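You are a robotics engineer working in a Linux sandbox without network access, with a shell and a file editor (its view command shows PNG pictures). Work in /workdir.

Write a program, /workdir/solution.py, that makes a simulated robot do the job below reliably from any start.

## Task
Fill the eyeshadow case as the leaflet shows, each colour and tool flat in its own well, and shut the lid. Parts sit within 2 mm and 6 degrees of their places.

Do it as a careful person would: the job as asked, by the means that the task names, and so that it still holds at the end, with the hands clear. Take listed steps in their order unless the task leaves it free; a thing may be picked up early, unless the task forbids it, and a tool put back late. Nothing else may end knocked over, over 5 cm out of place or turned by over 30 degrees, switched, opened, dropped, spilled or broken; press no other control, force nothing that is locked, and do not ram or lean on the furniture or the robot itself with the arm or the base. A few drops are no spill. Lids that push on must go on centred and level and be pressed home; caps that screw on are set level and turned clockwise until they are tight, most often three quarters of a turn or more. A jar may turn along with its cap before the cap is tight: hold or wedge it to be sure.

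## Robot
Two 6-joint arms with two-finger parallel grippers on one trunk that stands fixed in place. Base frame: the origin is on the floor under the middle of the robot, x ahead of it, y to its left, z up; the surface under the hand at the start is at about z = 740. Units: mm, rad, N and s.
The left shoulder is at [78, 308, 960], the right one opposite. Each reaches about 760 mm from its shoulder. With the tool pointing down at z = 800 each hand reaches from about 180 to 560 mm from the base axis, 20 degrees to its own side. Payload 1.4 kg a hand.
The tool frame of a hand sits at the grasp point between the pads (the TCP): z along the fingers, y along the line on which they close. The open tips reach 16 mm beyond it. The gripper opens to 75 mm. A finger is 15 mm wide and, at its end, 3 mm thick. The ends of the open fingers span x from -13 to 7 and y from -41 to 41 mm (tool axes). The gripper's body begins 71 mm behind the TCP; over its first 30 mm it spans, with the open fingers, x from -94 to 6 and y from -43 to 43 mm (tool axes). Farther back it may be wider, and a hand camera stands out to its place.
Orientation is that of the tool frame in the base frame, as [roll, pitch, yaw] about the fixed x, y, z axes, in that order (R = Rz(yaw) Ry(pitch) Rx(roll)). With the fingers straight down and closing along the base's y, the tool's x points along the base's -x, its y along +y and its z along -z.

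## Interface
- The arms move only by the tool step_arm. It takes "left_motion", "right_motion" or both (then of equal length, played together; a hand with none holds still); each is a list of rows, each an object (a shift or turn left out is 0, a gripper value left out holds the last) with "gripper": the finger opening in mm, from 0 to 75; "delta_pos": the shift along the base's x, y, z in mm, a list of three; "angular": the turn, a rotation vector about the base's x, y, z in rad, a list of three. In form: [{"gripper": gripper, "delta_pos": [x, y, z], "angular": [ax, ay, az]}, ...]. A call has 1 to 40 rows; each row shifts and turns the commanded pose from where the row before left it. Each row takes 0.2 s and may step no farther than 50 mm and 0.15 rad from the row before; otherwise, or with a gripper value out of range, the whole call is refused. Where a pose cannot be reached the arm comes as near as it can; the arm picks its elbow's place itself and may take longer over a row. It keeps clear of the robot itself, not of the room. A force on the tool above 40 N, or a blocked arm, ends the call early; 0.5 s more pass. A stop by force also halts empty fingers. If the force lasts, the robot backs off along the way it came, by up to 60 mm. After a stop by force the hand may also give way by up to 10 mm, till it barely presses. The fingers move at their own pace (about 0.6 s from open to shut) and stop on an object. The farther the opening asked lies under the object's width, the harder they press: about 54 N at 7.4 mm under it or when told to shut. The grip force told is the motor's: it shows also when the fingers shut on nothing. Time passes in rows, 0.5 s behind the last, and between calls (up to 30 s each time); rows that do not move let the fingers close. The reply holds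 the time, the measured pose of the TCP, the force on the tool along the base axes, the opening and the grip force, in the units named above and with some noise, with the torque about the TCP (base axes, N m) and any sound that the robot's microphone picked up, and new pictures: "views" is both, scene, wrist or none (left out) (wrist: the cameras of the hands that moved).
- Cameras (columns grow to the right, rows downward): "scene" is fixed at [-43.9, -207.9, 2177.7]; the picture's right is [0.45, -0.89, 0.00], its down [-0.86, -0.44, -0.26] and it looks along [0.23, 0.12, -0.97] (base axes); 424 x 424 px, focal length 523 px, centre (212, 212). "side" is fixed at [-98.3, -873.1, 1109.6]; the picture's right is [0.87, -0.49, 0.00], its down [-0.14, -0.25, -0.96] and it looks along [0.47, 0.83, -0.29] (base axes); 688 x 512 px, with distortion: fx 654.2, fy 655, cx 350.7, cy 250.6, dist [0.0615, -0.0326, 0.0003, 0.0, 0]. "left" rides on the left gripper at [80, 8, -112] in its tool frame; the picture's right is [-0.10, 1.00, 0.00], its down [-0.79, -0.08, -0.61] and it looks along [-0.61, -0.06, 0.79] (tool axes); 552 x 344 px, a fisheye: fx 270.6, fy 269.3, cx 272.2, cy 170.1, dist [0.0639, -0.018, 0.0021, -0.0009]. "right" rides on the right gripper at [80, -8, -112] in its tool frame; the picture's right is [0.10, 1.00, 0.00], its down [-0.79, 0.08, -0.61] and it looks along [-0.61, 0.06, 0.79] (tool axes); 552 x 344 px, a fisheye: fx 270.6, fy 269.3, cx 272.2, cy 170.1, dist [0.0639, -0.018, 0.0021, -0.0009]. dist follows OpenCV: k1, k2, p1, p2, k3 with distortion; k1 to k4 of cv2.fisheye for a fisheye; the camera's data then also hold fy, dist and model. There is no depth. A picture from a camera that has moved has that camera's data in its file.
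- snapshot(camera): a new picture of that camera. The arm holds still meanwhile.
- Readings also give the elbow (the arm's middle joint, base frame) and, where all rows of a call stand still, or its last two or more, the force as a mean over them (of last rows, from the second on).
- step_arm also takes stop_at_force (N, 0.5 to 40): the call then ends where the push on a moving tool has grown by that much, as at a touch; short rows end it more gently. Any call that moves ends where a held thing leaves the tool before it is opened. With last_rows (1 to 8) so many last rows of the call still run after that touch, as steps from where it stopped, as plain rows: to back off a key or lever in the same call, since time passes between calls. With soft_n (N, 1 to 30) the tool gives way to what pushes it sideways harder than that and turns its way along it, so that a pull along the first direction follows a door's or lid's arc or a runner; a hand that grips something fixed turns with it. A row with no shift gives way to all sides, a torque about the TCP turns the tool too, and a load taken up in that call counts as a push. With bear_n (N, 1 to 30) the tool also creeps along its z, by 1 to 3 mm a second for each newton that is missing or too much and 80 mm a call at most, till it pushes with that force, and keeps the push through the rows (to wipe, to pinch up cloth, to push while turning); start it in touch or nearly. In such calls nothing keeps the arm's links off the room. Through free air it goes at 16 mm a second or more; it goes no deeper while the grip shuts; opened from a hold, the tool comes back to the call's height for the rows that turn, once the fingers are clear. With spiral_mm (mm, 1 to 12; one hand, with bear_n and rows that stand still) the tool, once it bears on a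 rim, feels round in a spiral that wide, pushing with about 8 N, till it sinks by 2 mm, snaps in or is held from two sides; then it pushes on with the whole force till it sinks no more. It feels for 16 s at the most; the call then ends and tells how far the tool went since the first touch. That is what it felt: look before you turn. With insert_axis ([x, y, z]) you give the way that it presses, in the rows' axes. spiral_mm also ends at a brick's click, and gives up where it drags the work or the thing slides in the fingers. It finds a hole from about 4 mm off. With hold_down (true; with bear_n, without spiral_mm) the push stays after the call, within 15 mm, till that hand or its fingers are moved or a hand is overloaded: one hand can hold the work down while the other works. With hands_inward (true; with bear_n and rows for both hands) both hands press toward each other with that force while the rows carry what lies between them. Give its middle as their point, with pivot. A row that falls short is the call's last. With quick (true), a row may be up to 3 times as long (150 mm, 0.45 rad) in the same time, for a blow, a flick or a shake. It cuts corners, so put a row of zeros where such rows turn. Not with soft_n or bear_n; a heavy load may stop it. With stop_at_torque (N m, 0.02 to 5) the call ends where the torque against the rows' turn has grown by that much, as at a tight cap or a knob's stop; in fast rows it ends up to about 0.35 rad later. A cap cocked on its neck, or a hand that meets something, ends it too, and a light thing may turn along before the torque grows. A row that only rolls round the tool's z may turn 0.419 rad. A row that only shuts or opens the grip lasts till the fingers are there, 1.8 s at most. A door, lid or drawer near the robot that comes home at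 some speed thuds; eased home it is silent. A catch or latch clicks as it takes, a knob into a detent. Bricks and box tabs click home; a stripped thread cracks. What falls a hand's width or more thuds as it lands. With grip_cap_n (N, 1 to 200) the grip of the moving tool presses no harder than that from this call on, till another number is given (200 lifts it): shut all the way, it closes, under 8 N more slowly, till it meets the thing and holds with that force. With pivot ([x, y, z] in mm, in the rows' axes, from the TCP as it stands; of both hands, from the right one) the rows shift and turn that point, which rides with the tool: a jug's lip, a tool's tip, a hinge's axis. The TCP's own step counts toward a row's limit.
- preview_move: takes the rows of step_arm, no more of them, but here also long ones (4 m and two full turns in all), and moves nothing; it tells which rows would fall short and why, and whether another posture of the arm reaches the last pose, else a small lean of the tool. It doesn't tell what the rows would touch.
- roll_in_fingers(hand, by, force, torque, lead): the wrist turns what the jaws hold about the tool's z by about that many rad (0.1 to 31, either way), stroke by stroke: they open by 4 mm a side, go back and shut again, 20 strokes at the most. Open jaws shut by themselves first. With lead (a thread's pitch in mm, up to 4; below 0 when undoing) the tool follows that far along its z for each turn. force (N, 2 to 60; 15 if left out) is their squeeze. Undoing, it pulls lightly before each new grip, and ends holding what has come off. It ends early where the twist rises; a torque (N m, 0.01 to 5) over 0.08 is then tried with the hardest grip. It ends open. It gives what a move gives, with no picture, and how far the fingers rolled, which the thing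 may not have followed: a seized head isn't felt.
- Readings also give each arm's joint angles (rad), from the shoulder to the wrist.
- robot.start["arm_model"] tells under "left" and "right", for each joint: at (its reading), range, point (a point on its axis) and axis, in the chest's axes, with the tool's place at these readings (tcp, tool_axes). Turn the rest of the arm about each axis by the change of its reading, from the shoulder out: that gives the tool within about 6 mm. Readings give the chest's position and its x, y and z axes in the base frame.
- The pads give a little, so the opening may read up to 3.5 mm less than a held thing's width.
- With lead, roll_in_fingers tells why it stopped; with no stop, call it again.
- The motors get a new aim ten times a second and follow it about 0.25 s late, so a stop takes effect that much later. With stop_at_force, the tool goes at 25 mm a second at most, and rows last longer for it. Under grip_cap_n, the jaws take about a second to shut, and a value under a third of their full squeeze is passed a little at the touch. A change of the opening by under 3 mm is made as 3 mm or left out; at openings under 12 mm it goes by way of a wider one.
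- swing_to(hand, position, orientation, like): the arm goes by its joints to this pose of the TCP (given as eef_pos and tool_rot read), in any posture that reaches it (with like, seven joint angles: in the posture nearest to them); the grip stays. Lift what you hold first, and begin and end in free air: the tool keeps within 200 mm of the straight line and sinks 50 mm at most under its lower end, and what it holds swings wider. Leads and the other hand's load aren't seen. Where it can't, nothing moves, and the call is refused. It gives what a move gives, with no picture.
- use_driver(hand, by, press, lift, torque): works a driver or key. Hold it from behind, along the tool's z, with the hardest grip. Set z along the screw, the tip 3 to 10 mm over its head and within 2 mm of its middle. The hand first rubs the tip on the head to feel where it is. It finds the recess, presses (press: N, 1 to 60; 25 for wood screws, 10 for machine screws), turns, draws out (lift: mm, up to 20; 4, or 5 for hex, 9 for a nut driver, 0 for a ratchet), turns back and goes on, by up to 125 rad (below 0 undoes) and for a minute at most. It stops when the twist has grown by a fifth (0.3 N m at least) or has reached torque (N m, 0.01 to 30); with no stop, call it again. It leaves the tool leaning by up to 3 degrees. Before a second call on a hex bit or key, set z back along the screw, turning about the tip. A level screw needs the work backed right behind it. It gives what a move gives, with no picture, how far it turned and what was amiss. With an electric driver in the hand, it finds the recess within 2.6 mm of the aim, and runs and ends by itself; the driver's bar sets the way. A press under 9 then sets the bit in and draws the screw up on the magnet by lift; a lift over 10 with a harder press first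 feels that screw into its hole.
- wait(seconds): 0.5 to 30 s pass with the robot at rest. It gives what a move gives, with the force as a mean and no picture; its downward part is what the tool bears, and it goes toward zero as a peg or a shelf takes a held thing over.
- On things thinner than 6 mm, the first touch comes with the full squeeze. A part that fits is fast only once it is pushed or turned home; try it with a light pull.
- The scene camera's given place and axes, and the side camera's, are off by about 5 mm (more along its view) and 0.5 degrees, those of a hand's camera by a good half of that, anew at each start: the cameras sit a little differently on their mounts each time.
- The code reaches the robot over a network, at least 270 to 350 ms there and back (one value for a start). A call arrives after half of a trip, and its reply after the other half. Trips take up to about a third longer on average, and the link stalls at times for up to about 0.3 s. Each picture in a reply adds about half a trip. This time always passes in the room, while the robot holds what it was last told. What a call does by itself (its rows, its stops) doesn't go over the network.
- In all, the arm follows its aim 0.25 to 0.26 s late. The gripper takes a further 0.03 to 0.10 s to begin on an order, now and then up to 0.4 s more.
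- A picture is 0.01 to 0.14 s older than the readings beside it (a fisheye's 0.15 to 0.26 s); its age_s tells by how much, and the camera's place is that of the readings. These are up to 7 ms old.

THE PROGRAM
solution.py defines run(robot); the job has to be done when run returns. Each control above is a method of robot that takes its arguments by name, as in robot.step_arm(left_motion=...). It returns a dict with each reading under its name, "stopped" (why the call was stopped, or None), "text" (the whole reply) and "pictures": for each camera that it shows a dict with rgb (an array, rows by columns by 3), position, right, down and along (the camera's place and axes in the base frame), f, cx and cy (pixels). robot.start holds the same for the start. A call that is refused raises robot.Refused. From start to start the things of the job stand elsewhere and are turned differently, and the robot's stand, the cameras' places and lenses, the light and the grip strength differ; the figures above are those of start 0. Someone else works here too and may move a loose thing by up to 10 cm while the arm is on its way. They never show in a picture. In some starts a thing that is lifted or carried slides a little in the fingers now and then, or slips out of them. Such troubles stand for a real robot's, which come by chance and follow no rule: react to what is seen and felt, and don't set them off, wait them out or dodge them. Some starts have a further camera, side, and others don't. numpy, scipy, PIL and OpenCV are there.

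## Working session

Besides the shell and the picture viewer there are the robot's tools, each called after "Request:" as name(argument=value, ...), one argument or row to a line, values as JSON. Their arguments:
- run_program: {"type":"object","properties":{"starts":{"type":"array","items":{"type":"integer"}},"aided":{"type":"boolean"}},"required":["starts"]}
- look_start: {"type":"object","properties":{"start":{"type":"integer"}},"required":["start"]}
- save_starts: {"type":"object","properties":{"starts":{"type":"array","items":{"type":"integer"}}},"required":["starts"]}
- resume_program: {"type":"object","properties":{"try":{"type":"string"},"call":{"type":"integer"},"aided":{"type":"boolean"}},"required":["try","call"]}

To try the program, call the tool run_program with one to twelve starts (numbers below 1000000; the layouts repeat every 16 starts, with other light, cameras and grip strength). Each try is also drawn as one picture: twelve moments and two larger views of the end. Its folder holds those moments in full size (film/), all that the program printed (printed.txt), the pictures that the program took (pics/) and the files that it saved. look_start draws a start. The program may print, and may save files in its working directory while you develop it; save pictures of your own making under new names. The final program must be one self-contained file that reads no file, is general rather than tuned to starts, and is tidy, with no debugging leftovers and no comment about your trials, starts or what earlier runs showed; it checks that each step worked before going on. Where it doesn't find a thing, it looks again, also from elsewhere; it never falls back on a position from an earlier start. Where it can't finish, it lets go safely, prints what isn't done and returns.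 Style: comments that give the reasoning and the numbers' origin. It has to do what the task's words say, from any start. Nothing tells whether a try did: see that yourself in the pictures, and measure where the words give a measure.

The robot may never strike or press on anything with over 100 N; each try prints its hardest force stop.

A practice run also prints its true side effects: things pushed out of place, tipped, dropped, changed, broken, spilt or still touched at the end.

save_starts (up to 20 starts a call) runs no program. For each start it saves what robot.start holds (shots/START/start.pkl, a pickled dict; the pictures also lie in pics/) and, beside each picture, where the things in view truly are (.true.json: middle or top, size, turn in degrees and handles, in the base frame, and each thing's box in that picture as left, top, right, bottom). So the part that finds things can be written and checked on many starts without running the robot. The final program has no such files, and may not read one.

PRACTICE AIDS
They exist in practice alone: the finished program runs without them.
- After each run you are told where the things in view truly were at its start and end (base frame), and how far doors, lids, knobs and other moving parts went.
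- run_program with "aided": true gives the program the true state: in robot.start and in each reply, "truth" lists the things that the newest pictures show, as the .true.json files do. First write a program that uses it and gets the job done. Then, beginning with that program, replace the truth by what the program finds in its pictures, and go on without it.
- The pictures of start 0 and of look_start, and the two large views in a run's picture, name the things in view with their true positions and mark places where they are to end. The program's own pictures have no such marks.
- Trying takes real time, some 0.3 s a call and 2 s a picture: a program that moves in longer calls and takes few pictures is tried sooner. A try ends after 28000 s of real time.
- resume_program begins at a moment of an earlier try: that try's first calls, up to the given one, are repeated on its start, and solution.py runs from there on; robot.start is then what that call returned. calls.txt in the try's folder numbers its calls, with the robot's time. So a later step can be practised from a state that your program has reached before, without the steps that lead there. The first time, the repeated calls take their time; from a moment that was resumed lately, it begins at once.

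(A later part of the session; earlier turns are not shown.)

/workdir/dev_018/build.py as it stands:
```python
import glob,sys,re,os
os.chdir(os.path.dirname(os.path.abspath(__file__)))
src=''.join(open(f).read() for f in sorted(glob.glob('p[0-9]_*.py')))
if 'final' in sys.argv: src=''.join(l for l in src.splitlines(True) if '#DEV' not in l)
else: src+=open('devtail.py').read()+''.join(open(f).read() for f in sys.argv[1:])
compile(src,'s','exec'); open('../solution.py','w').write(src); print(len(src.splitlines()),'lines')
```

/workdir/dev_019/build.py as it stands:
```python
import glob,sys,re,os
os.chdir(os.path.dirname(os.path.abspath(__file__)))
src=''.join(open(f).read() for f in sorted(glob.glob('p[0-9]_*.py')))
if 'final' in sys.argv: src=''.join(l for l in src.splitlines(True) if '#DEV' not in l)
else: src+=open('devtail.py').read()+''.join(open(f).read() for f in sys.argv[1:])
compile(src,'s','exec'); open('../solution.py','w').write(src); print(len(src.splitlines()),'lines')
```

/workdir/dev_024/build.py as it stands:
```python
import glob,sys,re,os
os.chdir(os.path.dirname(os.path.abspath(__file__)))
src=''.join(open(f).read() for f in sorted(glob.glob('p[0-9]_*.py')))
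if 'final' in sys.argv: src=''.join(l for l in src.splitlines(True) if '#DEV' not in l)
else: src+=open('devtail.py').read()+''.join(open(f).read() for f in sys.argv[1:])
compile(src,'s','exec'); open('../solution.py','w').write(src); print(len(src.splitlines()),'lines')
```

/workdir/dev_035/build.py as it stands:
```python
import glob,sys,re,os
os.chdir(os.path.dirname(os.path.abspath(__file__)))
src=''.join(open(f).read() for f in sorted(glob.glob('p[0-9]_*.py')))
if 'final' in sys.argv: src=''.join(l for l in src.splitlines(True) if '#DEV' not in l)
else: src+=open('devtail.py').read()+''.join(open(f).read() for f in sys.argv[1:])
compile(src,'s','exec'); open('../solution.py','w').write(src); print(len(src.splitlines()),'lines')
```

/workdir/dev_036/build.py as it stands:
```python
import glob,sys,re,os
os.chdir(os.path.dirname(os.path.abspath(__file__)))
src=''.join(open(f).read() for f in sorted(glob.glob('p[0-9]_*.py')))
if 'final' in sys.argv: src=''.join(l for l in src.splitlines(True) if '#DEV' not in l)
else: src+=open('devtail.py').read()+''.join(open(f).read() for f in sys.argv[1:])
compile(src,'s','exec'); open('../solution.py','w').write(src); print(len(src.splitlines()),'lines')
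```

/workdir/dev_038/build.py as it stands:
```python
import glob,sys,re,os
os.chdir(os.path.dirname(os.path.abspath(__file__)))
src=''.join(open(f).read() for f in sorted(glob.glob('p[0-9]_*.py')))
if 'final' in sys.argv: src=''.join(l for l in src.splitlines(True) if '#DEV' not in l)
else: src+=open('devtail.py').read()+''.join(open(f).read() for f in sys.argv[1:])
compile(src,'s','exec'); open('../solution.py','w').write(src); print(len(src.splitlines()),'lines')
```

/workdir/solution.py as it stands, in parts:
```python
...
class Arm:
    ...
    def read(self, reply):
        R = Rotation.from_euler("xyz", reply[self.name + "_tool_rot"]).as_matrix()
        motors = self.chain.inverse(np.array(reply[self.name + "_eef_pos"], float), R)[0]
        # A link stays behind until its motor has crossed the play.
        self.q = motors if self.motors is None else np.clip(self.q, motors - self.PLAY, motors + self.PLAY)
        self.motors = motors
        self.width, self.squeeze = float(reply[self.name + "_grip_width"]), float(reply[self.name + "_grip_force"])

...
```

View /workdir/v/a.png

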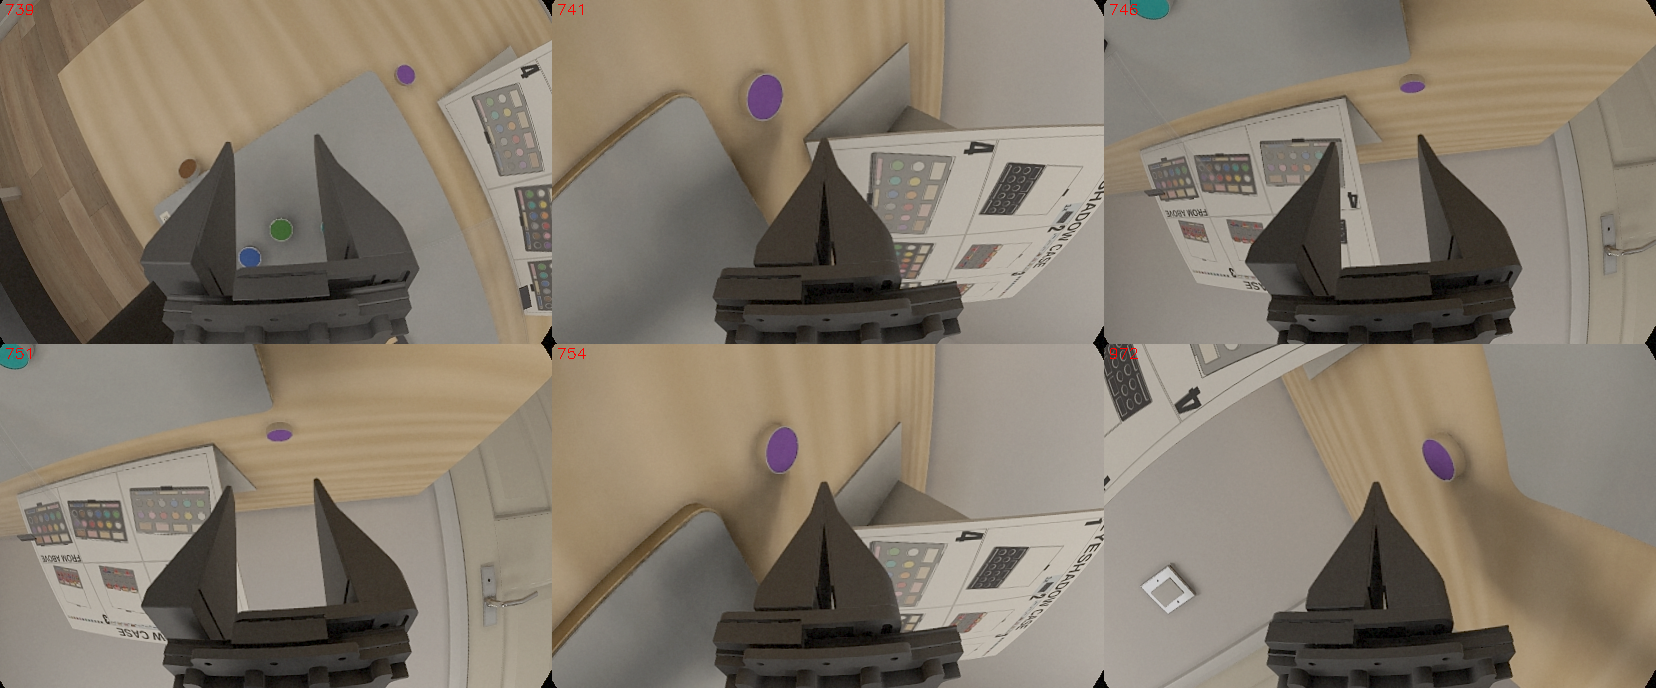

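```bash
cd /workdir && ls && wc -l final_039.py && grep -n "def shove" -A95 final_039.py | head -260
```

```text
dev
dev_010
dev_013
dev_016
dev_018
dev_019
dev_024
dev_035
dev_036
dev_038
final_036.py
final_039.py
pics
runs
shots
solution.py
start0
tr.py
v
2411 final_039.py
1596:def shoves(room, arm, fit):
1597-    """Ways to push a flat thing that lies too far off for a grip: (cost, the tool's places at both ends, its axes).
1598-
1599-    A push is worth as much as it eases the grip. The farthest things can only be pushed aslant, from their side.
1600-    """
1601-    size, lengths = np.linalg.norm(fit.shape.corners, axis=1).max(), np.arange(0, 81, 5.0)
1602-    # The edges of the shut fingers over their last 30 mm.
1603-    edges = np.array([[x, side * (2.8 + 0.155 * up), TIP - up]
1604-                      for up in range(30) for x in (6.2, -4.3 - 0.74 * up) for side in (-1, 1)])
1605-
1606-    def free(start, way):
1607-        """The lengths by which it can slide from there."""
1608-        X = start + lengths[1:, None] * way
1609-        # What it nearly touches already may stay that near; fingers need room beside it in the end.
1610-        clear = (ground(X, size) <= fit.floor) & (ground(X) >= fit.floor) & (X[:, 0] > min(fit.p[0] - 1, BOARD[0, 0]))
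1611-        clear &= room.gap(X, fit.p) > min(size + 6, room.gap(fit.p[None], fit.p)[0] - 1)
1612-        return lengths[:np.argmin(np.r_[clear, False]) + 1]
1613-
1614-    def trouble(shift):
1615-        """The best grip's cost there. If there is none, how far off it is, and less if a next push can draw it in."""
1616-        moved, others = copy.copy(fit), copy.copy(room)
1617-        moved.p, others.loose = fit.p + shift, [f for f in room.loose if np.linalg.norm(f.p - fit.p) > 14]
1618-        remote = np.linalg.norm((moved.p - arm.base())[:2]) - 0.7 * free(moved.p, -heading(arm.bearing(moved.p)))[-1]
1619-        return min([grip.cost for grip in grips(others, arm, moved)] + [14]) + max(0, remote - 600) / 10
1620-
1621-    bearing, now = arm.bearing(fit.p), trouble(np.zeros(3))
1622-    for way in map(heading, bearing + np.pi + rad([0, -22, 22, -45, 45, -60, 60, -72, 72, -82, 82, -90, 90])):
1623-        aside, starts = np.cross(UP, way), []
1624-        for pitch in rad([20, 30, 38, 44, 48, 51, 53, 55, 57, 58.5]):
1625-            # A flat face of the fingers, their front or a back, stands square to the push.
1626-            z = tool_axes(bearing, pitch)[:, 2]
1627-            face = unit(way - UP * (way @ z) / z[2])
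1628-            for R in (axes_from(y, z) for y in (face, -face, np.cross(z, face))):
1629-                # Of that face only the strip below the thing's top can push. Its middle has to meet the thing, or
1630-                # rather a point nearer to the hand, lest the thing get away round the tips.
1631-                X = edges @ R.T
1632-                X = X[X[:, 2] < X[:, 2].min() + HEIGHT]
1633-                strip = (X @ aside)[X @ way > (X @ way).max() - 1.5]
1634-                offset = (strip.min() + strip.max()) / 2 - 2 * z @ aside
1635-                # If the reach is short, a face that overhangs may come down on the thing's far edge and drag it.
1636-                for gap in (6, 1, -4, -9, -13, -17) if face[2] < -0.7 else (6,):
1637-                    p = fit.p - way * (size + gap + (X @ way).max()) - aside * offset
1638-                    p[2] = fit.floor - X[:, 2].min()
1639-                    cost = arm.effort(p, R) + 0.2 * max(0, 16 - np.ptp(strip)) + 0.25 * (6 - gap)
1640-                    starts += [(cost, p, R, gap)] * int(cost < np.inf and tip_height(p, R, 0) > -0.5)
1641-        gains = [(trouble(length * way) - now + 0.015 * length, length) for length in free(fit.p, way)[:1:-2] if starts]
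1642-        for gain, length in sorted(gains)[:2]:
1643-            for cost, p, R, gap in starts if gain < -1 else ():
1644-                # The rubbing finger ends some 7 mm behind its aim.
1645-                end = p + (length + gap + 7) * way
1646-                if tip_height(end, R, 0) > -0.5:
1647-                    crowding = max(room.crowding(at, R, 0, fit.p, low=True) for at in np.linspace(p, end, 4))
1648-                    yield gain + cost + crowding + 0.3 * arm.effort(end, R), p, end, R
1649-
1650-
1651-def tip_height(p, R, width):
1652-    """How far the fingers are from the ground under them."""
1653-    X = p + finger_points(width) @ R.T
1654-    return (X[:, 2] - ground(X)).min()
1655-
1656-
1657-STRADDLE = 60.0  # the opening round the lid's side, which is 8 mm deep with its skirt
1658-
1659-
1660-def straddle(arm, angle, radius, ahead):
1661-    """A tool pose with a finger on either face of the lid, coming in over the lid's side edge.
1662-
1663-    The fingers point inward, `ahead`, and the more down the lower the lid is, so that the hand stays off the board.
1664-    They roll only three quarters as far as the lid turns, which keeps the wrist within its range.
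1665-    """
1666-    share = angle / LID_OPEN
1667-    z = unit([ahead + 0.2 * share, -arm.side, 0.55 * share - 0.95])
1668-    rolled = np.pi / 2 + 0.75 * (angle - np.pi / 2)
1669-    across_lid = arm.side * np.array([np.sin(rolled), 0, np.cos(rolled)])
1670-    R = axes_from(unit(np.cross(np.cross(z, across_lid), z)), z)
1671-    # Both tips are 18 mm or more inside the edge, and the lid's plane runs midway between the fingers' ends.
1672-    inset = 18 + abs(R[1, 1]) * STRADDLE / 2
1673-    p = HINGE + radius * np.array([-np.cos(angle), 0, np.sin(angle)]) + [0, arm.side * (CASE[1] - inset / 2), 0]
1674-    return case.pose(p + z * (inset / 2 / abs(z[1]) - TIP), R)
1675-
1676-
1677-def sweep(arm):
1678-    """The cost and the poses of a swing of the lid till it leans forward. A far lid is taken nearer to its hinge."""
1679-    ways = [[straddle(arm, angle, radius, ahead) for angle in np.linspace(LID_OPEN, rad(end), 11)]
1680-            for radius, ahead, end in ((120, 0.4, 54), (120, 0.7, 52), (105, 0.7, 48))]
1681-    costs = [max(arm.effort(*pose) for pose in way) + 0.1 * k for k, way in enumerate(ways)]
1682-    return min(zip(costs, ways), key=lambda pair: pair[0])
1683-
1684-
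1685-# ---------------------------------------------------------------- seeing where things are
1686-
1687-class Finder(Mover):
1688-    """The arms as carriers of their cameras, and a memory of what these have seen."""
1689-
1690-    def __init__(self, robot):
1691-        super().__init__(robot)
--
2053:    def shove(self, fit):
2054-        """Push a thing that lies too far off toward the robot. False if there is no way to."""
2055-        for arm in self.arms:
2056-            arm.errors = arm.learnt.copy()
2057-        for _ in range(3):
2058-            ways = [(cost + self.worn(arm, p, R), arm, p, end, R)
2059-                    for arm in self.arms for cost, p, end, R in shoves(self.room, arm, fit)]
2060-            cost, arm, p, end, R = min(ways, key=lambda way: way[0], default=(np.inf,) * 5)
2061-            if cost == np.inf:
2062-                return False
2063-            if not self.travel(arm, p + 24 * UP, R, 0):
2064-                continue
2065-            # At full stretch the arm is up to a centimetre off, and may turn out to be short. The picture tells.
2066-            spread = np.array([8, 8, 0.1, 1, 1, 5])
2067-            now = follow(self.look(arm), fit.shape, fit.p, fit.R, (18, 10, 6, 3.5, 2.5), spread, support=0.58)
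2068-            if now:
2069-                arm.shift(now.p - fit.p)
2070-            if arm.effort(p, R) < np.inf:
2071-                break
2072-        self.missed.append((arm, p, R))
2073-        if self.settle(arm, p, R, beyond=1.0) is not None:
2074-            self.scrape(arm, p, end, R)
2075-        self.glide(arm, arm.pose()[0] - 8 * unit(end - p) + 28 * UP, R)
2076-        return True
2077-
2078-    def sight(self, view, grip, fit):
2079-        """Correct a thing's pose by a picture from the gripping hand, which shares its errors. False if it is gone."""
2080-        (at, axes), shape = grip.found, grip.shape
2081-        if not shape.tool and unit(view.p - at) @ axes[:, 2] < STEEP + 0.03 or not view.shows(view.pixel(at), 12):
2082-            return True
2083-        # The outline's size tells the height less well than the ground does.
2084-        spread = np.array([5, 5, 0.1, 1, 1, 5]) if fit.flat else np.array([4, 4, 0.7, 3, 3, 3])
2085-        now = follow(view, shape, at, axes, (10, 6, 3.5, 2.5), spread, support=0.58)
2086-        if now is None or not may_be(now, fit.name) and now.doubt < 3:
2087-            return False
2088-        turned = turn_of(now.R @ axes.T)
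2089-        grip.found = now.p, turn(turned * UP * (not shape.round) if fit.flat else turned) @ axes
2090-        return True
2091-
2092-    def reach_round(self, grip, fit, view, touch, deep):
2093-        """Lower the open fingers round a thing, seen in this view, till it is well between their pads.
2094-
2095-        Away from the case the arm knows its height only within 5 mm, so it may first `touch` the ground.
2096-        A thing that is not yet meant for its well is held best if the fingers stay that `deep`.
2097-        """
2098-        arm, bias = grip.arm, np.zeros(3)
2099-        # Reaching out, the elbow creeps upward, which takes up to 6 mm from a move down.
2100-        creep = 8 * max(0, grip.R[:, 2] @ heading(arm.bearing(grip.p)))
2101-
2102-        def goal(low):
2103-            p, R = grip.tool(*grip.found)
2104-            return p - low * tip_height(p, R, arm.width) * UP, R
2105-
2106-        for attempt in range(5):
2107-            low = touch or deep
2108-            p, R = goal(low)
2109-            miss = self.settle(arm, p + bias, R, beyond=7 + creep if touch else (3 + creep / 3) * deep)
2110-            if miss is None:
2111-                return False
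2112-            bias -= 0.5 * (miss + bias) * [1, 1, not low]
2113-            if miss[2] > 8 and attempt:
2114-                return False
2115-            if touch:
2116-                # If it stops that much too early, a finger stands on something.
2117-                touch = miss[2] > 5 + 2 * attempt
2118-                if not touch:
2119-                    # A wrong height has also shifted what the camera saw aslant.
2120-                    arm.errors[2] += miss[2] + OVERSHOOT
2121-                    arm.place(view)
2122-                    self.sight(view, grip, fit)
2123-                if (not self.sight(self.look(arm), grip, fit) or attempt) and touch:
2124-                    return False
2125-            p, R = goal(deep)
2126-            miss = (arm.pose()[0] - p) @ turn(UP * np.arctan2(-R[0, 1], R[1, 1])) + UP * OVERSHOOT * deep
2127-            allowed = [2.5 - 0.5 * deep, 4, 1.2 if grounded(fit) and not deep else 2]
2128-            if not touch and (np.abs(miss) < allowed).all() and low == deep:
2129-                return True
2130-        return (np.abs(miss) < [3.5, 4.5, 2]).all()
2131-
2132-    def take(self, grip, fit, direct):
2133-        """Close the fingers on a thing and lift it. False if it has moved away, or is not held."""
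2134-        arm, shape, (at, axes) = grip.arm, grip.shape, grip.found
2135-        arm.errors = arm.learnt.copy()
2136-        self.missed.append((arm, grip.p, grip.R))
2137-        jutting = shape.hull(at, axes)[:, 2].max() - (grip.p + TIP * grip.R[:, 2])[2]
2138-        back = unit(UP - grip.R[:, 2]) * max(24, jutting + 14)
2139-        # On a slanting hand the camera hangs low, and has to be raised to see a pan's face.
2140-        eye = grip.p + back + grip.R @ arm.mount()[0]
2141-        lift = next((h * UP for h in range(0, 81, 20)
2142-                     if shape.tool or unit(eye + h * UP - at) @ axes[:, 2] > STEEP + 0.12), 0 * UP)
2143-        if not self.travel(arm, grip.p + back + lift, grip.R, grip.width + shape.slack):
2144-            return False
2145-        view = self.look(arm)
2146-        on_case = case.distance(fit.p) < 0 and self.trim(arm, view)
2147-        if not self.sight(view, grip, fit):
2148-            self.note(view, fit.p, 130)
```

```bash
cd /workdir && python3 dev/build.py final && cmp solution.py final_039.py; awk 'length>120' solution.py | wc -l; grep -n -i -E "LOG|DEV|truth|open\(|pickle|imwrite" solution.py | head; python3 -m pyflakes solution.py 2>&1 | head; python3 -c "import ast;ast.parse(open('solution.py').read())"; sed -n 1,60p solution.py
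```

```text
2411 lines
0
767:        even = cv2.morphologyEx(even, cv2.MORPH_OPEN, np.ones((3, 3)))
899:        self.cost = 0.5 * np.log1p((r / 0.5) ** 2).sum() + 0.8 * (shown - found) + ((x / spread) ** 2).sum()
946:    shade = np.log(colour.sum() / other.sum())
947:    hue = np.log((colour / np.exp(shade) + 0.2) / (other + 0.2))
1054:        tinge = cv2.morphologyEx(shape.tinge(view), cv2.MORPH_CLOSE, np.ones((5, 5)))
1073:                    shade = np.log(np.maximum(view.sample(view.rgb, view.pixel(beyond)), 0) / view.board + 0.2)
python3.13: No module named pyflakes
"""Fill the eyeshadow case as its leaflet shows and shut the lid.

The scene camera gives the case's rough place. The arms are soft and their readings some degrees off, so each arm
first measures its own errors against the case's outline. Then each pan and tool is found with a hand camera, taken
by two sides, measured in the fingers, dipped aslant into its well, drawn to the well's wall and let go there; a
picture has to show it flat in the well. What leans, lies face down or is out of reach is first laid flat on the
board, turned over or pushed nearer. At last the lid is swung forward and pressed home.

Lengths are in mm. Choices between grips, views and ways are made by costs: about 1 for a slight drawback, 5 and
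more for a real risk, infinite for what cannot be done.
"""
import copy

import cv2
import numpy as np
from scipy import ndimage as ndi
from scipy.spatial.transform import Rotation

cv2.setNumThreads(1)
UP = np.array([0.0, 0.0, 1.0])
HANDS = ("left", "right")
rad = np.radians


# ---------------------------------------------------------------- small geometry

def unit(v):
    v = np.asarray(v, float)
    return v / np.maximum(np.linalg.norm(v, axis=-1, keepdims=True), 1e-12)


def turn(w):
    """Rotation matrix of a rotation vector."""
    return cv2.Rodrigues(np.asarray(w, float))[0]


def turn_of(R):
    """Rotation vector of a rotation matrix."""
    return Rotation.from_matrix(R).as_rotvec()


def wrap(a, period=2 * np.pi):
    return (a + period / 2) % period - period / 2


def heading(a):
    return np.array([np.cos(a), np.sin(a), 0.0])


def tool_axes(yaw, pitch=0.0):
    """Fingers down, camera toward -heading(yaw); pitch swings the tips ahead along the heading."""
    return turn([0, 0, yaw]) @ turn([0, -pitch, 0]) @ np.diag([-1.0, 1.0, -1.0])


def solve(residual, x, spread, noise, soft, rounds=2):
    """Least squares with a zero-mean prior of the given spread; misfits beyond `soft` count less (Cauchy)."""
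    x, prior = np.array(x, float), 1 / np.square(spread)
    for _ in range(rounds):
        r = residual(x)
        J = np.stack([(residual(x + 1e-3 * e) - r) / 1e-3 for e in np.eye(len(x))], 1)
```

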